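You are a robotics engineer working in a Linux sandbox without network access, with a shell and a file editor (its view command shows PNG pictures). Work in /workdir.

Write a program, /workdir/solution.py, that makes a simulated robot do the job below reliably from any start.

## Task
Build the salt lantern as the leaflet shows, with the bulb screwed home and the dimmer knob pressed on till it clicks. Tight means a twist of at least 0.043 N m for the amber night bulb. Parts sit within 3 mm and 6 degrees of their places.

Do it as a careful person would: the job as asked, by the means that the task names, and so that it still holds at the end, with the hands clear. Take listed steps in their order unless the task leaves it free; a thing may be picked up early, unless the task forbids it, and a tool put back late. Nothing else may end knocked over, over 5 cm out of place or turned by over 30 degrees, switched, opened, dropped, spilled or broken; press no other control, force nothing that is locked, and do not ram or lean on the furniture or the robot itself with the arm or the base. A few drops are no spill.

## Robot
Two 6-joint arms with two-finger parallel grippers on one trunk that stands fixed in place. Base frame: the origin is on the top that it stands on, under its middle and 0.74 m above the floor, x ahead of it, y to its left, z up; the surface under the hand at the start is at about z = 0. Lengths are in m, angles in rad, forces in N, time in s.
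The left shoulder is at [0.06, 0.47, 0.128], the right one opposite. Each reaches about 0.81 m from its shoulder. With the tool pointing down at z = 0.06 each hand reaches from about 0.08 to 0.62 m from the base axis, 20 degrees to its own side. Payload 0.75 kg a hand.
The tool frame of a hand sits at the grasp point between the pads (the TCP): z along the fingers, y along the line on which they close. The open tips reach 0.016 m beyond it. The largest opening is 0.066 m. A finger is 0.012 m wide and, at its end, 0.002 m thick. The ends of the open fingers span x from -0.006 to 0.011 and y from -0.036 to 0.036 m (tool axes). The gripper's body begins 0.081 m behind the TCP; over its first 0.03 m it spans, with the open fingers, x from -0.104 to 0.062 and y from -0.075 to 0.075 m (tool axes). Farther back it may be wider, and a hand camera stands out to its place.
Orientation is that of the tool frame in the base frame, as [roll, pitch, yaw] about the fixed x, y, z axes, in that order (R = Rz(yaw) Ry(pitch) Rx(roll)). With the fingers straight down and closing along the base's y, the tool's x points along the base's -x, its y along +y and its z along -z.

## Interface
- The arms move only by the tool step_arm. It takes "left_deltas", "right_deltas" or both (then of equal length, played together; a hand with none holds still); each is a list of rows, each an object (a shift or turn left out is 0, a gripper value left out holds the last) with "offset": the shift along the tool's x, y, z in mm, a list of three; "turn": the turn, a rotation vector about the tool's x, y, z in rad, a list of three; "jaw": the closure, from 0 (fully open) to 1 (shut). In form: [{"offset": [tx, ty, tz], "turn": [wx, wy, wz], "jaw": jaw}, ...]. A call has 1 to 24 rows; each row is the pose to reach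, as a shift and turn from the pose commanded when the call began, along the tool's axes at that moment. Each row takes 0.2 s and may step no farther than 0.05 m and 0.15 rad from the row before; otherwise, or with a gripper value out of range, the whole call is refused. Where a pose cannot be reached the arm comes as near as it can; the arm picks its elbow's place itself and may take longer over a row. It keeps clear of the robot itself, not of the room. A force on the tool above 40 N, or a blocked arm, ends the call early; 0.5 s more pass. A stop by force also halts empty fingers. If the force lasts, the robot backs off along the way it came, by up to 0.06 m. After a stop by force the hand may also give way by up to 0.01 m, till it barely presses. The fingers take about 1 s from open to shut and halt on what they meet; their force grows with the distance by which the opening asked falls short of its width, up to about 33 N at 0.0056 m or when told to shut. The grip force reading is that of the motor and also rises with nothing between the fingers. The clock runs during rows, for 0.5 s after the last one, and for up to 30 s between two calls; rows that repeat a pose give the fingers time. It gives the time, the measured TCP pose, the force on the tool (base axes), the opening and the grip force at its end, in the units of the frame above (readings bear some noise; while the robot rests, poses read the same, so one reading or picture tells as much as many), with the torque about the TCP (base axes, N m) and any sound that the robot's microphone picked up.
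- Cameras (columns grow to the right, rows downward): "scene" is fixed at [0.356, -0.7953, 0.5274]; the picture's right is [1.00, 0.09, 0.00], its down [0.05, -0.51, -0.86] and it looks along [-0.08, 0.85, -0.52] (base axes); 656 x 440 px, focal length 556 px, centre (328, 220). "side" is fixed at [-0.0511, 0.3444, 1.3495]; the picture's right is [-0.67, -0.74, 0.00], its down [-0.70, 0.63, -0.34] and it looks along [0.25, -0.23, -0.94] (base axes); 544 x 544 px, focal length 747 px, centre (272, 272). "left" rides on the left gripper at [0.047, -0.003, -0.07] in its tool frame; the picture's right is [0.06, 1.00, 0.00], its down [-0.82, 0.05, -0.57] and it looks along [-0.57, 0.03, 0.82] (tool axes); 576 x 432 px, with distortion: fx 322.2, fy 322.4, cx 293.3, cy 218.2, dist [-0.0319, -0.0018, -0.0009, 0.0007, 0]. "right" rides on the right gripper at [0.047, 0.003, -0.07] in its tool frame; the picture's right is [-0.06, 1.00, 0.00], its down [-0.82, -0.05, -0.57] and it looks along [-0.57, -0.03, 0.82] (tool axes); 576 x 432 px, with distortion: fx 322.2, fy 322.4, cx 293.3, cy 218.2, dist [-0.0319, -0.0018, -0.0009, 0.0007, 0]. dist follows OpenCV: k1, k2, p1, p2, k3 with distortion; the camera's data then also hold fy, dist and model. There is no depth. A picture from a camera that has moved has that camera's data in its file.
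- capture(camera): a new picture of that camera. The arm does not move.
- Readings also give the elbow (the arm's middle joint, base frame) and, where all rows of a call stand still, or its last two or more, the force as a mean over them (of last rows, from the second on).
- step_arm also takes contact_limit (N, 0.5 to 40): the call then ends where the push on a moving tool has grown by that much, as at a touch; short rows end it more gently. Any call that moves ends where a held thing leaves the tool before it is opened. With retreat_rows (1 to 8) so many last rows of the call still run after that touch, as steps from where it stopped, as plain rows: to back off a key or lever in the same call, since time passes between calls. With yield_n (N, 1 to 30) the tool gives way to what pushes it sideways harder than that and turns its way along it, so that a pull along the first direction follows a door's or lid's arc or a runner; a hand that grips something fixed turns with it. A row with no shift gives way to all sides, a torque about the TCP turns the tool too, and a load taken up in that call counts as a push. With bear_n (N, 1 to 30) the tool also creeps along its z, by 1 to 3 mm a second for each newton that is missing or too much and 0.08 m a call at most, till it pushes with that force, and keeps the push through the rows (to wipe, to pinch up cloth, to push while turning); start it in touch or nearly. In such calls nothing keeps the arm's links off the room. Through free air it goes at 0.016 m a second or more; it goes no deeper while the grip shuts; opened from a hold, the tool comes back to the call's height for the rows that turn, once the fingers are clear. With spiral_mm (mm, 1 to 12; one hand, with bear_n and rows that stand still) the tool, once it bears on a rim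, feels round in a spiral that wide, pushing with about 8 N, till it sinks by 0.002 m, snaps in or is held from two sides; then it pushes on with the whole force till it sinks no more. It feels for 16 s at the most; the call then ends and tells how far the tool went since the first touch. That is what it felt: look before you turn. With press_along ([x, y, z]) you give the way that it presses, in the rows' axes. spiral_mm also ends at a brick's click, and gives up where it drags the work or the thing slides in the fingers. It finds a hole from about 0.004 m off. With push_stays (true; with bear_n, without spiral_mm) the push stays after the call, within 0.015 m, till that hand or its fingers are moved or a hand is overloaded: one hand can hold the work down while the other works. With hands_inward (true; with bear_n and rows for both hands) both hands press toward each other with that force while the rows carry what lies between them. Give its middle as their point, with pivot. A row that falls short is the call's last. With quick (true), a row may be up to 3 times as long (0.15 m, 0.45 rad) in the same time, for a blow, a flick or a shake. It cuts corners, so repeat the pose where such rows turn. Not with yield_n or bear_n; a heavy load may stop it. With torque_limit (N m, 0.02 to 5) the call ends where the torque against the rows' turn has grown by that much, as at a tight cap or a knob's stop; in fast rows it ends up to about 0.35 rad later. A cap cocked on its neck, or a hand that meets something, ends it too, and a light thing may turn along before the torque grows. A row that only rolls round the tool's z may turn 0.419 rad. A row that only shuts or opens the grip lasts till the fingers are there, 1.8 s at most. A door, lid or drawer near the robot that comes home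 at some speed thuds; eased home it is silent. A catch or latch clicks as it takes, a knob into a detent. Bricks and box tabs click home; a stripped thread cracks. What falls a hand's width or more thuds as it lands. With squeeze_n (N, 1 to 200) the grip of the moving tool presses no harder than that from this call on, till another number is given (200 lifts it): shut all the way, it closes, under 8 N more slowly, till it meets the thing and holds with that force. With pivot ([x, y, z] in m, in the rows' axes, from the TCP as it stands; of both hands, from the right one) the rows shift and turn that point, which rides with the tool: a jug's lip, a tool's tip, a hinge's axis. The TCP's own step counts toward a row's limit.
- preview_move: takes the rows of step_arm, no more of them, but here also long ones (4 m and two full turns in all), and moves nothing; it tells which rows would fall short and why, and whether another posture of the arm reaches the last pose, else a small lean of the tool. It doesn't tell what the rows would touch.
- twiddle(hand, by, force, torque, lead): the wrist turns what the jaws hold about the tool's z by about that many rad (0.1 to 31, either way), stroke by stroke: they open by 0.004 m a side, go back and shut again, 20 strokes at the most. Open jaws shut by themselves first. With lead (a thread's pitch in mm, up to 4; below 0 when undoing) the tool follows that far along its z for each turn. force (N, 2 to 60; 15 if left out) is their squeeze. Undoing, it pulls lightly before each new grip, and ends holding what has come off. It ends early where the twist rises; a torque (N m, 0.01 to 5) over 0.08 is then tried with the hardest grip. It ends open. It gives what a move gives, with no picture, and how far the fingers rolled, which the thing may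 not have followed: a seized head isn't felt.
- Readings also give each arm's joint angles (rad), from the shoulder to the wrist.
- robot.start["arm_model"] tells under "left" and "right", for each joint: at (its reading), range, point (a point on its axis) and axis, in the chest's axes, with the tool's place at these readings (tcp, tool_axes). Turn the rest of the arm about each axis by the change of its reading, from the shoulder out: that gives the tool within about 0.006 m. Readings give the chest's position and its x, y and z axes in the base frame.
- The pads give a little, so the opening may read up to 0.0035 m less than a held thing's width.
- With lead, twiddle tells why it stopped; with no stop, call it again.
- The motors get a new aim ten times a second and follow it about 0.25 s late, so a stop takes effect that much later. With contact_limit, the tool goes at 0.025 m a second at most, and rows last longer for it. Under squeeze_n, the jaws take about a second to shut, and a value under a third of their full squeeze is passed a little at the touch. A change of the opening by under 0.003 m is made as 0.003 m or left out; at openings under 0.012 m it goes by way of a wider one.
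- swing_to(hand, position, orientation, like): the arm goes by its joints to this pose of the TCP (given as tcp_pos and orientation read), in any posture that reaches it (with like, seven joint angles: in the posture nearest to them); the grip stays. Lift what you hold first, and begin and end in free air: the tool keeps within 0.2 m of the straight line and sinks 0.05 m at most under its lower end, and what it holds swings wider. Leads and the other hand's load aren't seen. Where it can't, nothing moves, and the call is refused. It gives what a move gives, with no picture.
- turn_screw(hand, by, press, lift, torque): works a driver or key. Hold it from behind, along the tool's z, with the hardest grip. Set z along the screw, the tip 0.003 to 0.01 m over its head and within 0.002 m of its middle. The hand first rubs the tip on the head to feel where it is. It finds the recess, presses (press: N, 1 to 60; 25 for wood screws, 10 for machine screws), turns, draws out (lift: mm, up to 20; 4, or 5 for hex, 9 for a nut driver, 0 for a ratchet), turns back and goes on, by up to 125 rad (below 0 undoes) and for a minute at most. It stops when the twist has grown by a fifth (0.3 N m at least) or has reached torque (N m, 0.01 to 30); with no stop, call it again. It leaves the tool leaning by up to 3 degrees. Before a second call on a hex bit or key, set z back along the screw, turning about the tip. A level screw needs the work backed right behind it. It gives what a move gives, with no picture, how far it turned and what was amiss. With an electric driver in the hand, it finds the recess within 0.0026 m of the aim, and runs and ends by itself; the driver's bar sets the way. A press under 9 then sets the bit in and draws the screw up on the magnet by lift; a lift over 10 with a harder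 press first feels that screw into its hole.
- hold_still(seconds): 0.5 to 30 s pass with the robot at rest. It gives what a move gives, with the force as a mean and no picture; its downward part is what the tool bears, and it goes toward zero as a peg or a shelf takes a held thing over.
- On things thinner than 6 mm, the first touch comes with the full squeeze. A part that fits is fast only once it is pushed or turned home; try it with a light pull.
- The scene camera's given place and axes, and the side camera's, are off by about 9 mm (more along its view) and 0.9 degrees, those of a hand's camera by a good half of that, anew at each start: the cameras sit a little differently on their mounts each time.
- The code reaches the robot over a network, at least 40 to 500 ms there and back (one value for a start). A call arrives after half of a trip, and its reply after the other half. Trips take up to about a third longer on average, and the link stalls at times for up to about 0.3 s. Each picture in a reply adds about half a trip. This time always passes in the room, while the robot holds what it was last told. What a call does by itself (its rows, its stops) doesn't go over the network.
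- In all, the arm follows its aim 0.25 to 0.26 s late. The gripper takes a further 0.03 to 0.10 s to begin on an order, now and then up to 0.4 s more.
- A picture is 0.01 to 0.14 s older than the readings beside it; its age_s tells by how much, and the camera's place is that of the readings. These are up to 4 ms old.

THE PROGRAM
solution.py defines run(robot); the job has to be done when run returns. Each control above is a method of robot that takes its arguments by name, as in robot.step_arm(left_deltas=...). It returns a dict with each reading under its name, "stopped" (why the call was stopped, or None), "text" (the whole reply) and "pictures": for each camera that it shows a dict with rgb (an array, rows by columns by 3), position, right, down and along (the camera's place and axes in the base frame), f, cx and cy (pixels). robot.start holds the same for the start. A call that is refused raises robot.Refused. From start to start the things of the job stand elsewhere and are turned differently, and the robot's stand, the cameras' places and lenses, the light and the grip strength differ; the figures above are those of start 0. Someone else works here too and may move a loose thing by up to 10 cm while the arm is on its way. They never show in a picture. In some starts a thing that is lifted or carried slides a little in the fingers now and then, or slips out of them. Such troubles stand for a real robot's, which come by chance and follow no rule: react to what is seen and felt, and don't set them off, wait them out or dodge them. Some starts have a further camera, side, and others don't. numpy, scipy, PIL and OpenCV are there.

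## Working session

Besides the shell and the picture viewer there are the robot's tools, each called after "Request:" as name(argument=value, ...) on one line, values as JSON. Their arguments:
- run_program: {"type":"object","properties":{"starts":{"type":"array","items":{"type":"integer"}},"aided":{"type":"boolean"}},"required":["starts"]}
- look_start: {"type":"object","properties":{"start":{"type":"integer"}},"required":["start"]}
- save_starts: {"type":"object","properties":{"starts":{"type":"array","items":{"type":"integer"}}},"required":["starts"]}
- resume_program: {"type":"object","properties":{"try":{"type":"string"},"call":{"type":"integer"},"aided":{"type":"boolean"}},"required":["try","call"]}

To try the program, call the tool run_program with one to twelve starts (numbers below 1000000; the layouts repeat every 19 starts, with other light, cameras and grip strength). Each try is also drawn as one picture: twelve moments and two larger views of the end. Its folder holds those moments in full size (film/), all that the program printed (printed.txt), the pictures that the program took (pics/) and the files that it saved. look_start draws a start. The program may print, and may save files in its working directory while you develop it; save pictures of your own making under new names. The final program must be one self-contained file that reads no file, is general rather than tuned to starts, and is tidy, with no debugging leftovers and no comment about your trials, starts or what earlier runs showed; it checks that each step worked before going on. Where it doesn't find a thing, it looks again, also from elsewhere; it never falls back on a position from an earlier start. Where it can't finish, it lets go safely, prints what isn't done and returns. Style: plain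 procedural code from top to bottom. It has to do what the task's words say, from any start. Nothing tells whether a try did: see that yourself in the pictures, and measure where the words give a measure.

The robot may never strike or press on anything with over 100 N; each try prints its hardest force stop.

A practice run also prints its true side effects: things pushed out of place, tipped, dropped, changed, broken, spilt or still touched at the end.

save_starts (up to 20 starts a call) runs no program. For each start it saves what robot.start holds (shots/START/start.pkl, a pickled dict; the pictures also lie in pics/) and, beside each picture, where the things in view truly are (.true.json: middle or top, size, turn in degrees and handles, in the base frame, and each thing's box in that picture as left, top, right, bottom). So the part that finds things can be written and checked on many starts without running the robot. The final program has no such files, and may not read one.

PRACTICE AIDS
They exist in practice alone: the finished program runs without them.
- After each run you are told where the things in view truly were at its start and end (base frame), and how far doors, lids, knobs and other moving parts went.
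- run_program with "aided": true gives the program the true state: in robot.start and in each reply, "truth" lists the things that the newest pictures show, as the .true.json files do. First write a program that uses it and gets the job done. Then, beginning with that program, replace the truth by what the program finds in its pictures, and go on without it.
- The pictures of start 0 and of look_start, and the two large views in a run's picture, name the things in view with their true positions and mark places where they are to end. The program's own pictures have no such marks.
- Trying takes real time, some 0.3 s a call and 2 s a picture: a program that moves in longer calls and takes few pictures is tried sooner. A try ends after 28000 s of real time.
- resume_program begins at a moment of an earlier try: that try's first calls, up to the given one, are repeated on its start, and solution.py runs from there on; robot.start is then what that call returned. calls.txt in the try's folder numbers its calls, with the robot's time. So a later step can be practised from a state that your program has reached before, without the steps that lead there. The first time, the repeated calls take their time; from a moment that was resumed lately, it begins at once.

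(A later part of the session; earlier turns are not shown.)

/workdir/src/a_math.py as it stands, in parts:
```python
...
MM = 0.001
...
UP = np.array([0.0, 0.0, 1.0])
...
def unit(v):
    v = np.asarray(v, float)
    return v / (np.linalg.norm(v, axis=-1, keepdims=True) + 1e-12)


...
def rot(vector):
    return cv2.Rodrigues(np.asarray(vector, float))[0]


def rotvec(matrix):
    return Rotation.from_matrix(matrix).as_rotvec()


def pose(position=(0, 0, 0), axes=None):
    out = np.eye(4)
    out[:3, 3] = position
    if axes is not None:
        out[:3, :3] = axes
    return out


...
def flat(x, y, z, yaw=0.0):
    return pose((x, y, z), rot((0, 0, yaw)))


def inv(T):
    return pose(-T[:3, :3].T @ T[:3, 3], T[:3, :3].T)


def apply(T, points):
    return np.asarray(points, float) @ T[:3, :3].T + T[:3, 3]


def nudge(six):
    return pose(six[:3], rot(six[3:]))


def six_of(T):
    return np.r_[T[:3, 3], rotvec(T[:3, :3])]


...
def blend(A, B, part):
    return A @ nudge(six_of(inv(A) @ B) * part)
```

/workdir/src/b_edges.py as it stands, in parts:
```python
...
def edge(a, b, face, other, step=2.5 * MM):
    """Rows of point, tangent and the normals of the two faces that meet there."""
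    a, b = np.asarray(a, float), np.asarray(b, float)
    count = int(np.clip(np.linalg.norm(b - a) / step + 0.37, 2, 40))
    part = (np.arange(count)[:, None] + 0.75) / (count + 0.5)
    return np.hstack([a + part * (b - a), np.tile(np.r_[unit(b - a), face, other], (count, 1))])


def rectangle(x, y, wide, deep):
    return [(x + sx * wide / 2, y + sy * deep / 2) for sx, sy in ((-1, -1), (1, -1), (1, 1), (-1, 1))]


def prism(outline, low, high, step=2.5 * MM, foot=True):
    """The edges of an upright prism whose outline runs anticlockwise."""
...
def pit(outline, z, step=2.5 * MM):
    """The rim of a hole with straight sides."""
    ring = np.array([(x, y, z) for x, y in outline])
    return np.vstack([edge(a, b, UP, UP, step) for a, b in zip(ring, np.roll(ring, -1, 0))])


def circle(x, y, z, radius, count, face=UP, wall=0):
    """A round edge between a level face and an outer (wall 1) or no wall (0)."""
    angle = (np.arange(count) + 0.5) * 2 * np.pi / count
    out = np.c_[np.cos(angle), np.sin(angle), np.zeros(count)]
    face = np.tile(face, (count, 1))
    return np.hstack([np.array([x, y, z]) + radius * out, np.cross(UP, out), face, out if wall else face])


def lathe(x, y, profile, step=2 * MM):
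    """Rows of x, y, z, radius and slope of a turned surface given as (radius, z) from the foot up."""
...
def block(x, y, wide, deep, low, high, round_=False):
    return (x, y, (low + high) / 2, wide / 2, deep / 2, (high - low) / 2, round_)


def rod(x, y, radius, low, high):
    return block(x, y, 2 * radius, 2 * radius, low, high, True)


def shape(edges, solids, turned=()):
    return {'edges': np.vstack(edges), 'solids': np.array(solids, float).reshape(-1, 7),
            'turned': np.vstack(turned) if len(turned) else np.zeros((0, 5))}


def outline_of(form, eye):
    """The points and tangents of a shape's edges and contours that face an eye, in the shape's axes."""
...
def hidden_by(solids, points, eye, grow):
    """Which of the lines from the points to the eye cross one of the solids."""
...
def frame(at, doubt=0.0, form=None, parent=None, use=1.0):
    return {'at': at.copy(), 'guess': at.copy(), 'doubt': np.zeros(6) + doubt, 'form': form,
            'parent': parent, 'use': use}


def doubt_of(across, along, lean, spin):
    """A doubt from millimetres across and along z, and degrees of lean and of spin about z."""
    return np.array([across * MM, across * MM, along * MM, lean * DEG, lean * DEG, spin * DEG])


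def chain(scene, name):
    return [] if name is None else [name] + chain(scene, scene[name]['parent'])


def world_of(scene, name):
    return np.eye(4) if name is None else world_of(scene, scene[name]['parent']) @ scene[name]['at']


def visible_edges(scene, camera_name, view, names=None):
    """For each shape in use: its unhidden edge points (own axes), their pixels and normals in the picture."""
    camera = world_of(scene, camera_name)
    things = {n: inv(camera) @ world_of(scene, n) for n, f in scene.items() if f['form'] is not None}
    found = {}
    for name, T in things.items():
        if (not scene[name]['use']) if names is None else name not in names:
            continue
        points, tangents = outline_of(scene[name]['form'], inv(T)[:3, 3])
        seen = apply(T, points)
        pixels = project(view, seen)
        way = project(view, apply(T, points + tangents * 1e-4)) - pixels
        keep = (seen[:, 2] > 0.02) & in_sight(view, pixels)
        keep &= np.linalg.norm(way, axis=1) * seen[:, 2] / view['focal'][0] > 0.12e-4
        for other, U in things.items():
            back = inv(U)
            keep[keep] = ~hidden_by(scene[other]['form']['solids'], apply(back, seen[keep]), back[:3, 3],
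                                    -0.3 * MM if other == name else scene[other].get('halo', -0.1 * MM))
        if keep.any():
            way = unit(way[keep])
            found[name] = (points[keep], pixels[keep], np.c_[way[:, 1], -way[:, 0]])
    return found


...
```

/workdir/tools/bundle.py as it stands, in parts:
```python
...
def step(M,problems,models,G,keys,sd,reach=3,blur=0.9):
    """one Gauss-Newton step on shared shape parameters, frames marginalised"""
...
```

```bash
cd /workdir
python3 - <<'E'
import re
s=open('/workdir/src/a_math.py').read()
s=s.replace('''def pose(position=(0, 0, 0), axes=None):
    out = np.eye(4)
    out[:3, 3] = position
    if axes is not None:
        out[:3, :3] = axes
    return out
''','''def spun(angle, axis):
    """Rotation matrices about the x, y or z axis (0, 1, 2)."""
    out = np.zeros(np.shape(angle) + (3, 3))
    i, j = (axis + 1) % 3, (axis + 2) % 3
    out[..., axis, axis] = 1
    out[..., i, i] = out[..., j, j] = np.cos(angle)
    out[..., j, i], out[..., i, j] = np.sin(angle), -np.sin(angle)
    return out


def pose(position=(0, 0, 0), axes=np.eye(3)):
    out = np.zeros(np.broadcast_shapes(np.shape(position)[:-1], np.shape(axes)[:-2]) + (4, 4))
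    out[..., :3, :3], out[..., :3, 3], out[..., 3, 3] = axes, position, 1
    return out
''')
s=s.replace('''    return pose((x, y, z), rot((0, 0, yaw)))''','''    return pose(np.stack(np.broadcast_arrays(x, y, z), -1), spun(yaw, 2))''')
s=s.replace('''    return np.asarray(points, float) @ T[:3, :3].T + T[:3, 3]''','''    moved = np.asarray(points, float) @ np.swapaxes(T[..., :3, :3], -1, -2)
    return moved + (T[:3, 3] if T.ndim == 2 else T[..., None, :3, 3])''')
s+='''

def grid_of(*ranges):
    return [a.ravel() for a in np.meshgrid(*ranges, indexing='ij')]
'''
open('/workdir/src/a_math.py','w').write(s)
s=open('/workdir/src/b_edges.py').read()
s=s.replace('''def shape(edges, solids, turned=()):
    return {'edges': np.vstack(edges), 'solids': np.array(solids, float).reshape(-1, 7),
            'turned': np.vstack(turned) if len(turned) else np.zeros((0, 5))}''','''def shape(edges=(), solids=(), turned=()):
    return {'edges': np.vstack([np.zeros((0, 12)), *edges]), 'solids': np.array(solids, float).reshape(-1, 7),
            'turned': np.vstack([np.zeros((0, 5)), *turned])}''')
s=s.replace('''    things = {n: inv(camera) @ world_of(scene, n) for n, f in scene.items() if f['form'] is not None}
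''','''    things = {n: inv(camera) @ world_of(scene, n) for n, f in scene.items()
              if f['form'] is not None and n not in chain(scene, camera_name)}
''')
s=s.replace('''        for other, U in things.items():
            back = inv(U)
            keep[keep] = ~hidden_by(scene[other]['form']['solids'], apply(back, seen[keep]), back[:3, 3],
                                    -0.3 * MM if other == name else scene[other].get('halo', -0.1 * MM))
''','''        for other, back in backs.items():
            if keep.any():
                keep[keep] = ~hidden_by(scene[other]['form']['solids'], apply(back, seen[keep]), back[:3, 3],
                                        -0.3 * MM if other == name else -0.1 * MM)
''')
s=s.replace('''    found = {}
    for name, T in things.items():''','''    backs = {n: inv(T) for n, T in things.items()}
    found = {}
    for name, T in things.items():''').replace("outline_of(scene[name]['form'], inv(T)[:3, 3])","outline_of(scene[name]['form'], backs[name][:3, 3])")
open('/workdir/src/b_edges.py','w').write(s)
E
cat > src/c_parts.py <<'E'
# ---------------------------------------------------------------- the kit
# The board's axes: x away from the robot, origin under the mat's middle. The plinth's origin is the foot of its
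# socket. Every other part has its origin in the middle of its underside and stands along z as it is built in.

CORNERS = ((1, -1), (1, 1), (-1, 1), (-1, -1))
MAT_TOP = 0.006
RACK_TOP = 0.021
PLINTH_HIGH = 0.028
POST_REACH = 0.054
HOLE_DEEP = 0.016
POST_HIGH = 0.116
TILE_HIGH = 0.100
ROOF_HIGH = 0.012
SOCKET_HIGH = 0.028
SHAFT_AT = -0.096
SHAFT_HIGH = 0.0085
STAND_AT = (-0.080, -0.145)
POSTS_AT = [(0.050 + 0.035 * a, -0.185 + 0.035 * b) for a, b in CORNERS]
TILES_AT = [(x, 0.175) for x in (-0.075, -0.025, 0.025, 0.075)]
ROOF_AT = (-0.020, 0.335, 0.020)


def board_shape():
    blocks = [(0.050, -0.185, 0.120, 0.120), (*STAND_AT, 0.040, 0.040), (0.0, 0.175, 0.190, 0.120)]
    return shape([pit(rectangle(0, 0, 0.280, 0.840), MAT_TOP), circle(*STAND_AT, RACK_TOP, 0.0073, 12)]
                 + [prism(rectangle(*b), MAT_TOP, RACK_TOP, 4 * MM, False) for b in blocks]
                 + [pit(rectangle(*at, 0.0294, 0.0294), RACK_TOP, 4 * MM) for at in POSTS_AT],
                 [block(*b, 0, RACK_TOP) for b in blocks] + [block(0, 0, 0.280, 0.840, 0, MAT_TOP)])


def plinth_shape():
    slab = (0, -0.018, 0.164, 0.200)
    return shape([prism(rectangle(*slab), -PLINTH_HIGH, 0, 4 * MM, False),
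                  circle(0, 0, SOCKET_HIGH, 0.010, 20, wall=1), circle(0, 0, SOCKET_HIGH, 0.0073, 16),
                  circle(0, SHAFT_AT, SHAFT_HIGH, 0.0027, 8, wall=1)]
                 + [pit(rectangle(a * POST_REACH, b * POST_REACH, 0.0272, 0.0272), 0) for a, b in CORNERS],
                 [block(*slab, -PLINTH_HIGH, 0), rod(0, 0, 0.010, 0, SOCKET_HIGH),
                  rod(0, SHAFT_AT, 0.0027, 0, SHAFT_HIGH)],
                 [lathe(0, 0, [(0.010, 0), (0.010, SOCKET_HIGH)], 3 * MM),
                  lathe(0, SHAFT_AT, [(0.0027, 0), (0.0027, SHAFT_HIGH)])])


def post_shape():
    """Its grooves open to -x and +y."""
    w, near, far, deep, top = 0.013, -0.0045, 0.0089, 0.005, POST_HIGH
    outline = [(-w, -w), (w, -w), (w, w), (far, w), (far, w - deep), (near, w - deep), (near, w),
               (-w, w), (-w, -near), (deep - w, -near), (deep - w, -far), (-w, -far)]
    return shape([prism(outline, 0, top, 2.7 * MM), circle(0, 0, top + 0.010, 0.004, 10, wall=1)],
                 [block(deep / 2, -deep / 2, 2 * w - deep, 2 * w - deep, 0, top),
                  block((near - w) / 2, (w - near) / 2, w + near, w + near, 0, top),
                  block((w + far) / 2, 0, w - far, 2 * w, 0, top), block(0, -(w + far) / 2, 2 * w, w - far, 0, top),
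                  rod(0, 0, 0.004, top, top + 0.010)],
                 [lathe(0, 0, [(0.004, top), (0.004, top + 0.010)], 2.6 * MM)])


def tile_shape():
    return shape([prism(rectangle(0, 0, 0.012, 0.090), 0, TILE_HIGH, 3 * MM)], [block(0, 0, 0.012, 0.090, 0, TILE_HIGH)])


def roof_shape():
    return shape([prism(rectangle(0, 0, 0.146, 0.146), 0, ROOF_HIGH, 4 * MM), circle(0, 0, ROOF_HIGH, 0.0216, 30)]
                 + [circle(a * POST_REACH, b * POST_REACH, ROOF_HIGH, 0.0046, 10) for a, b in CORNERS],
                 [block(0, 0, 0.146, 0.146, 0, ROOF_HIGH)])


def leaflet_shape():
    """It leans back from its lower edge, which runs along y."""
    wide, back, high = 0.210, 0.193, 0.265
    face = unit((-high, 0, back))
    ring = [(0, -wide, 0), (0, wide, 0), (back, wide, high), (back, -wide, high)]
    return shape([edge(a, b, face, face) for a, b in zip(ring, ring[1:] + ring[:1])],
                 [block(back * (1 + k / 12) / 2, 0, back * (1 - k / 12), 2 * wide, high * (k - 1) / 12, high * k / 12)
                  for k in range(1, 12)])


def knob_shape():
    return shape([circle(0, 0, 0.016, 0.013, 30, wall=1), circle(0, 0, 0, 0.013, 30, -UP, 1)],
                 [rod(0, 0, 0.013, 0, 0.016)], [lathe(0, 0, [(0.013, 0), (0.013, 0.016)])])


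def reflector_shape():
    return shape([circle(0, 0, 0.012, 0.026, 40)], [rod(0, 0, 0.026, 0, 0.012)])


def bulb_shape():
    return shape([], [rod(0, 0, 0.013, 0, 0.060)], [lathe(0, 0, [(0.013, 0), (0.013, 0.060)])])


def dome_shape():
    return shape([], [rod(0, 0, 0.027, 0, 0.042)], [lathe(0, 0, [(0.027, 0), (0.027, 0.042)])])


SHAPES = {'board': board_shape(), 'plinth': plinth_shape(), 'post': post_shape(), 'tile': tile_shape(),
          'roof': roof_shape(), 'leaflet': leaflet_shape(), 'knob': knob_shape(), 'reflector': reflector_shape(),
          'bulb': bulb_shape(), 'dome': dome_shape()}


def kind_of(name):
    return name.split()[0]
E
cat > src/d_arm.py <<'E'
# ---------------------------------------------------------------- the arms' geometry

HANDS = ('right', 'left')
OTHER = {'right': 'left', 'left': 'right'}
SHOULDER = {'right': np.array([0.06, -0.47, 0.128]), 'left': np.array([0.06, 0.47, 0.128])}
UPPER_ARM = np.array([0.05955, 0.0, 0.3])
FOREARM = 0.3
WRIST_TO_TCP = 0.1998
WIDEST = 0.066
LOWEST = np.array([-2.4, -1.1, 0.42, -2.4, 0.2, -2.95])
HIGHEST = np.array([2.4, 1.17, 2.7, 2.4, 2.12, 2.95])


def links_of(hand, q):
    """The elbow, the wrist and the tool's pose at these joint angles."""
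    upper = spun(q[..., 0], 2) @ spun(q[..., 1], 1)
    fore = upper @ spun(q[..., 2], 1)
    axes = fore @ spun(q[..., 3], 2) @ spun(q[..., 4], 1) @ spun(q[..., 5], 2)
    elbow = SHOULDER[hand] + upper @ UPPER_ARM
    wrist = elbow + FOREARM * fore[..., 2]
    return elbow, wrist, pose(wrist + WRIST_TO_TCP * axes[..., 2], axes)


def joints_of(hand, tool):
    """The joint angles of a tool pose, elbow up and wrist bent forward; out of reach, the arm is straight."""
    wrist = tool[..., :3, 3] - WRIST_TO_TCP * tool[..., :3, 2] - SHOULDER[hand]
    upper, kink = np.linalg.norm(UPPER_ARM), np.arctan2(UPPER_ARM[0], UPPER_ARM[2])
    bend = np.arccos(np.clip(((wrist ** 2).sum(-1) - upper ** 2 - FOREARM ** 2) / (2 * upper * FOREARM), -1, 1))
    waist = np.arctan2(wrist[..., 1], wrist[..., 0])
    lift = (np.arctan2(np.hypot(wrist[..., 0], wrist[..., 1]), wrist[..., 2]) - kink
            - np.arctan2(FOREARM * np.sin(bend), upper + FOREARM * np.cos(bend)))
    rest = np.swapaxes(spun(waist, 2) @ spun(lift + bend + kink, 1), -1, -2) @ tool[..., :3, :3]
    return np.stack([waist, lift, bend + kink, np.arctan2(rest[..., 1, 2], rest[..., 0, 2]),
                     np.arccos(np.clip(rest[..., 2, 2], -1, 1)), np.arctan2(rest[..., 2, 1], -rest[..., 2, 0])], -1)


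def strain_of(q):
    """A cost for joint angles near their limits, infinite beyond them."""
    room = np.minimum(q - LOWEST, HIGHEST - q)
    cost = (np.maximum(0, 1 - room / (0.3, 0.1, 0.4, 0.8, 0.25, 0.15)) ** 2).sum(-1)
    return np.where(room.min(-1) > 0, cost, np.inf)


# ---------------------------------------------------------------- where the hands truly are
# The motors' readings are off by some degrees. job['fix'] holds, for each arm, the offsets of its joints, of its
# base, of its tool and a rest that holds only near the last posture seen; then the board's x, y and yaw.
# Every picture in which a hand's camera finds known things corrects it (a Kalman filter).

FIX_OF = {'right': slice(0, 24), 'left': slice(24, 48)}
LOCAL_DOUBT = doubt_of(0.4, 0.4, 0.12, 0.12)
ARM_DOUBT = np.r_[0.02, 0.02, 0.04, 0.05, 0.04, 0.05, doubt_of(4, 3, 0.6, 0.3), doubt_of(1.5, 2, 0.4, 0.4), LOCAL_DOUBT]


def fix_parts(fix, hand):
    joints, base, tool, local = fix[FIX_OF[hand]].reshape(4, 6)
    return joints, pose(SHOULDER[hand]) @ nudge(base) @ pose(-SHOULDER[hand]), nudge(tool + local)


def true_links(fix, hand, q):
    joints, base, tool = fix_parts(fix, hand)
    elbow, wrist, read = links_of(hand, q + joints)
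    return apply(base, elbow), apply(base, wrist), base @ read @ tool


def true_tool(job, hand, q=None):
    return true_links(job['fix'], hand, job[hand]['q'] if q is None else q)[2]


def joints_to(job, hand, target):
    """The readings at which the tool truly has this pose."""
    joints, base, tool = fix_parts(job['fix'], hand)
    return joints_of(hand, inv(base) @ target @ inv(tool)) - joints


def over_board(fix, hand, q):
    return inv(flat(fix[48], fix[49], 0.0, fix[50])) @ true_links(fix, hand, q)[2]


def fix_slopes(fix, hand, q):
    back = inv(over_board(fix, hand, q))
    slopes = np.zeros((6, len(fix)))
    for i in np.r_[FIX_OF[hand], 48:51]:
        slopes[:, i] = six_of(back @ over_board(fix + 1e-5 * (np.arange(len(fix)) == i), hand, q)) / 1e-5
    return slopes


def age_fix(job, hand):
    """Lets the local part of the fix fade with the way that the arm has gone since it was last seen."""
    arm = job[hand]
    keep = 0.95 * np.exp(-0.5 * (np.linalg.norm(arm['q'] - arm['seen at']) / 0.4) ** 2)
    local = np.arange(FIX_OF[hand].stop - 6, FIX_OF[hand].stop)
    job['fix'][local] *= keep
    job['spread'][local] *= keep
    job['spread'][:, local] *= keep
    job['spread'][local, local] += (1 - keep ** 2) * LOCAL_DOUBT ** 2
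    arm['seen at'] = arm['q']


def tool_doubt(job, hand):
    slopes = fix_slopes(job['fix'], hand, job[hand]['q'])
    return np.sqrt(np.diag(slopes @ job['spread'] @ slopes.T))


def correct_fix(job, hand, seen, spread):
    """Takes in a sighting of the tool's pose over the board, unless it is too far from what was expected."""
    noise = 3 * spread + np.diag(doubt_of(0.15, 0.15, 0.06, 0.06) ** 2)
    fix, q = job['fix'], job[hand]['q']
    for _ in range(3):
        slopes = fix_slopes(fix, hand, q)
        news = six_of(inv(over_board(fix, hand, q)) @ seen) + slopes @ (fix - job['fix'])
        weight = np.linalg.inv(slopes @ job['spread'] @ slopes.T + noise)
        gain = job['spread'] @ slopes.T @ weight
        fix = job['fix'] + gain @ news
    surprise = news @ weight @ news
    if surprise < 60:
        job['fix'], job['spread'] = fix, job['spread'] - gain @ slopes @ job['spread']
    return surprise < 60


# ---------------------------------------------------------------- the arms' bulk

FINGER_BALLS = MM * np.array([(-1, 2, 14, 2.5), (6, 2, 14, 2.5), (-3, 5, 2, 5), (7, 5, 2, 5), (-7, 9, -12, 7.5),
                              (8, 9, -12, 7.5), (-11, 13, -28, 10), (8, 13, -28, 10), (-16, 18, -48, 13),
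                              (8, 18, -48, 13), (-22, 24, -70, 16), (8, 24, -70, 16)])
BODY_BALLS = MM * np.array([(x, y, -97, 18) for x in (-28, 0, 28) for y in (-58, -29, 0, 29, 58)]
                           + [(50, -12, -82, 18), (50, 12, -82, 18), (-88, 0, -110, 29), (-58, 0, -115, 26),
                              (0, 0, -135, 45), (0, 0, -170, 42), (0, 0, -200, 42)])


def hand_balls(gap):
    """Balls (x, y, z, radius in the tool's axes) that fill the fingers and the gripper's body."""
    finger = FINGER_BALLS + (0, gap / 2, 0, 0)
    return np.vstack([finger, finger * (1, -1, 1, 1), BODY_BALLS])


def hand_shape(gap):
    steps = MM * np.array([(2, 3, 15, 7, 2, 16), (0, 7, 28, 14, -14, 2), (-2, 13, 40, 22, -38, -14),
                           (-5, 23, 62, 38, -81, -38)])
    fingers = [block(x, side * (gap / 2 + y), *rest) for x, y, *rest in steps for side in (-1, 1)]
    return shape(solids=fingers + [block(0, 0, 0.090, 0.150, -0.115, -0.081), block(0.050, 0, 0.036, 0.056, -0.100, -0.064),
                                   block(-0.075, 0, 0.076, 0.050, -0.138, -0.086), rod(0, 0, 0.045, -0.240, -0.115)])


def limb(start, end, radius):
    along = unit(end - start)
    across = unit(np.cross(along, (0.1, 0.9, 0.3)))
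    return frame(pose(start, np.column_stack([across, np.cross(along, across), along])), use=0,
                 form=shape(solids=[rod(0, 0, radius, -radius, np.linalg.norm(end - start) + radius)]))


def place_arms(job):
    """Brings the board and the arms in the scene up to date."""
    scene = job['scene']
    if 'board' in scene:
        scene['board']['at'] = flat(job['fix'][48], job['fix'][49], 0.0, job['fix'][50])
    for hand in HANDS:
        elbow, wrist, tool = true_links(job['fix'], hand, job[hand]['q'])
        scene[hand] = frame(tool, form=hand_shape(job[hand]['gap']), use=0)
        scene[hand + ' eye'] = frame(job[hand]['mount'], parent=hand)
        scene[hand + ' forearm'] = limb(elbow, wrist, 0.04)
        scene[hand + ' upper arm'] = limb(SHOULDER[hand], elbow, 0.05)
E
cat > src/e_move.py <<'E'
# ---------------------------------------------------------------- moving
# Friction makes each joint rest short of its aim, by its PLAY to either side. An arm keeps its 'goal' (the
# readings wanted), its 'aim' (what the motors were told), the 'lag' between them and the 'way' each joint last went.

PLAY = np.array([2.5, 11.0, 6.5, 1.5, 2.0, 2.0]) * 1e-3
RUN_UP = np.array([8.0, 14.0, 14.0, 12.0, 12.0, 14.0]) * 1e-3


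def read_tool(reply, hand):
    return pose(reply[hand + '_tcp_pos'], Rotation.from_euler('xyz', reply[hand + '_orientation']).as_matrix())


def take_in(job, reply):
    job['reply'] = reply
    for hand in HANDS:
        job[hand]['q'] = joints_of(hand, read_tool(reply, hand))
        job[hand]['gap'] = reply[hand + '_finger_gap']
    place_arms(job)
    return reply


def lose_aim(job, hand):
    """After a call that ended by itself, the motors' aim is only roughly known."""
    arm = job[hand]
    arm.update(goal=arm['q'], aim=arm['q'], lag=np.zeros(6), way=np.zeros(6), lost=True)


def renew_aim(job, hand):
    """Makes the motors' aim known again, in free air."""
    arm = job[hand]
    tool = links_of(hand, arm['q'])[2]
    lose_aim(job, hand)
    take_in(job, job['robot'].swing_to(hand=hand, position=tool[:3, 3].tolist(), like=job['reply'][hand + '_joint angles'],
                                       orientation=Rotation.from_matrix(tool[:3, :3]).as_euler('xyz').tolist()))
    arm['lost'] = False


def send(job, hand, aims, jaw=None, **options):
    """Plays joint aims as rows. Tells whether all of them ran."""
    arm = job[hand]
    for first in range(0, len(aims), 24):
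        part = np.array(aims[first:first + 24])
        steps = inv(links_of(hand, arm['aim'])[2]) @ links_of(hand, part)[2]
        rows = [{'offset': (s[:3, 3] / MM).tolist(), 'turn': rotvec(s[:3, :3]).tolist()} for s in steps]
        if jaw is not None:
            rows[0]['jaw'] = float(jaw)
        reply = take_in(job, job['robot'].step_arm(**{hand + '_deltas': rows}, **options))
        arm['aim'] = part[-1]
        if reply['stopped']:
            lose_aim(job, hand)
            return False
    return True


def in_steps(hand, start, end, stride):
    """Joint angles from start to end, so close that the tool goes at most stride a step."""
    tools = links_of(hand, np.linspace(start, end, 9))[2]
    moves = np.linalg.norm(np.diff(tools[:, :3, 3], axis=0), axis=1).max()
    turns = np.linalg.norm(rotvec(np.swapaxes(tools[:-1, :3, :3], 1, 2) @ tools[1:, :3, :3]), axis=1).max()
    return np.linspace(start, end, int(8 * max(moves / stride, turns / min(0.115, 5 * stride))) + 2)[1:]


def glide(job, hand, goals, stride=0.03, rest=1, free=True, **options):
    """Goes through these readings, making up for the joints' play. In free air it learns the lag at the end."""
    arm = job[hand]
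    aims = []
    for goal in goals:
        way = np.where(np.abs(goal - arm['goal']) > 1e-3, np.sign(goal - arm['goal']), arm['way'])
        arm['lag'] = arm['lag'] + PLAY * (arm['way'] - way)
        steps = in_steps(hand, arm['goal'], goal, stride) - arm['lag']
        aims += list(in_steps(hand, aims[-1] if aims else arm['aim'], steps[0], 0.045)) + list(steps[1:])
        arm.update(way=way, goal=goal)
    done = send(job, hand, aims + aims[-1:] * rest, **options)
    if done and free:
        arm['lag'] = arm['q'] - arm['aim']
        if np.abs(arm['lag']).max() > 0.07:
            lose_aim(job, hand)
            return False
    return done


def slide(job, hand, target, stride=0.01, **options):
    """Takes the tool straight to a true pose."""
    start = true_tool(job, hand, job[hand]['goal'])
    count = int(np.linalg.norm(target[:3, 3] - start[:3, 3]) / 0.02) + 1
    goals = joints_to(job, hand, np.array([blend(start, target, (k + 1) / count) for k in range(count)]))
    return glide(job, hand, goals, stride, **options)


def settle(job, hand, target, way=-UP, tip=(0, 0, 0), within=0.5 * MM, tries=6):
    """Comes to a true pose again and again from the same side, ready to go on along way, till the tip (a point in
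    the tool's axes) is that near to its line. Gives the error that is left."""
    goal = joints_to(job, hand, target)
    behind = joints_to(job, hand, pose(-0.008 * np.asarray(way)) @ target)
    behind = behind + RUN_UP * np.where(behind >= goal - 1e-4, 1, -1)
    for attempt in range(tries):
        before = job[hand]['lag']
        glide(job, hand, [behind, behind, goal], rest=1)
        error = apply(true_tool(job, hand), tip) - apply(target, tip)
        along = error @ way
        if np.linalg.norm(error - along * way) < within * (1 + 0.15 * attempt) and abs(along) < 3 * within + 0.5 * MM:
            break
        if attempt:
            job[hand]['lag'] = (job[hand]['lag'] + before) / 2
    return error


def set_jaw(job, hand, gap, **options):
    send(job, hand, [job[hand]['aim']] * 2, jaw=np.clip(1 - gap / WIDEST, 0, 1), **options)


# ---------------------------------------------------------------- keeping clear

def room_shape():
    return shape(solids=[block(0.3, 0, 3, 3, -1, 0), rod(0, 0, 0.05, 0, 0.05), block(-0.06, 0, 0.17, 0.09, 0, 0.6),
                         block(0.04, -0.47, 0.24, 0.21, 0, 0.025), block(0.04, 0.47, 0.24, 0.21, 0, 0.025)])


def obstacles(job, hand, without=()):
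    """The solids of everything but this arm, what it holds and the things named."""
    scene, rows = job['scene'], []
    for name, f in scene.items():
        if f['form'] is not None and name not in without and kind_of(chain(scene, name)[-1]) != hand:
            T = world_of(scene, name)
            wider = 0.012 if kind_of(name) in HANDS else f.get('margin', 0.0)
            rows += [np.r_[apply(T, s[:3]), T[:3, :3].ravel(), s[3:6] + wider, s[6]] for s in f['form']['solids']]
    return np.array(rows)


def depth_to(solids, points):
    """The distance from each point to the nearest solid."""
    axes = solids[:, 3:12].reshape(-1, 3, 3)
    local = np.abs((points @ axes.transpose(1, 0, 2).reshape(3, -1)).reshape(len(points), -1, 3)
                   - np.einsum('mi,mij->mj', solids[:, :3], axes))
    out = local - solids[:, 12:15]
    is_round = solids[:, 15] > 0
    out[:, is_round, 0] = np.hypot(local[:, is_round, 0], local[:, is_round, 1]) - solids[is_round, 12]
    out[:, is_round, 1] = -1
    return (np.sqrt((np.maximum(out, 0) ** 2).sum(2)) + np.minimum(out.max(2), 0)).min(1)


def load_balls(job, hand):
    """Balls that cover what the hand holds, in the tool's axes."""
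    balls = [np.zeros((0, 4))]
    for f in job['scene'].values():
        if f['parent'] == hand and f['form'] is not None:
            solids = f['form']['solids']
            low, high = (solids[:, :3] - solids[:, 3:6]).min(0), (solids[:, :3] + solids[:, 3:6]).max(0)
            points = np.column_stack(grid_of(*[np.linspace(a, b, int((b - a) / 0.03) + 2) for a, b in zip(low, high)]))
            balls.append(np.c_[apply(f['at'], points), np.full(len(points), 0.004)])
    return np.vstack(balls)


def clearances(job, hand, q, solids, balls):
    """For each row of joint angles, how near the arm with these balls on its tool comes to the solids."""
    elbow, wrist, tool = true_links(job['fix'], hand, np.atleast_2d(q))
    limbs = np.stack([wrist + part * (elbow - wrist) for part in np.linspace(0.15, 1, 6)], 1)
    points = np.concatenate([apply(tool, balls[:, :3]), limbs], 1)
    radii = np.r_[balls[:, 3], np.full(6, 0.045)]
    return (depth_to(solids, points.reshape(-1, 3)).reshape(len(points), -1) - radii).min(1)


def find_route(job, hand, goal):
    """Joint angles to go through that keep clear of everything, or None."""
    start = job[hand]['goal']
    solids = obstacles(job, hand)
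    balls = np.vstack([hand_balls(job[hand]['gap']), load_balls(job, hand)])
    at_start, at_goal = clearances(job, hand, np.array([start, goal]), solids, balls)

    def is_free(a, b):
        steps = in_steps(hand, a, b, 0.015)
        tcp = links_of(hand, np.vstack([steps, start, goal]))[2][:, :3, 3]
        need = np.minimum(at_start + 0.25 * np.linalg.norm(tcp[:-2] - tcp[-2], axis=1),
                          at_goal + 0.25 * np.linalg.norm(tcp[:-2] - tcp[-1], axis=1))
        need = np.minimum(need - 0.002, 0.025)
        return all((clearances(job, hand, steps[k::4], solids, balls) > need[k::4]).all()
                   for k in range(min(4, len(steps))))

    def raised(q):
        tool = true_tool(job, hand, q)
        inward = unit((SHOULDER[hand] - tool[:3, 3]) * (1, 1, 0))
        ups = [joints_to(job, hand, pose(rise * (UP + part * inward)) @ tool)
               for rise in (0.03, 0.07, 0.12, 0.18) for part in (0, 0.5, 1.2)]
        return [q] + [up for up in ups if np.isfinite(strain_of(up)) and is_free(q, up)]

    if is_free(start, goal):
        return [goal]
    pairs = [(a, b) for a in raised(start) for b in raised(goal)]
    pairs.sort(key=lambda p: np.abs(p[0] - start).sum() + np.abs(p[1] - goal).sum())
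    for a, b in pairs[1:60]:
        if is_free(a, b):
            return [a, b, goal]
    for _ in range(200):
        a, b = pairs[job['dice'].integers(len(pairs))]
        via = (a + b) / 2 + job['dice'].normal((0, -0.3, 0, 0, 0, 0), 0.35)
        if np.isfinite(strain_of(via)) and is_free(a, via) and is_free(via, b):
            return [a, via, b, goal]
    return None


def travel(job, hand, goal, **options):
    """Goes round everything to these readings. Tells whether it got there."""
    for _ in range(2):
        if job[hand]['lost']:
            renew_aim(job, hand)
        route = find_route(job, hand, goal)
        if route is None:
            return False
        if glide(job, hand, route, rest=2, **options):
            return True
    return False
E
```

```text
(no output)
```

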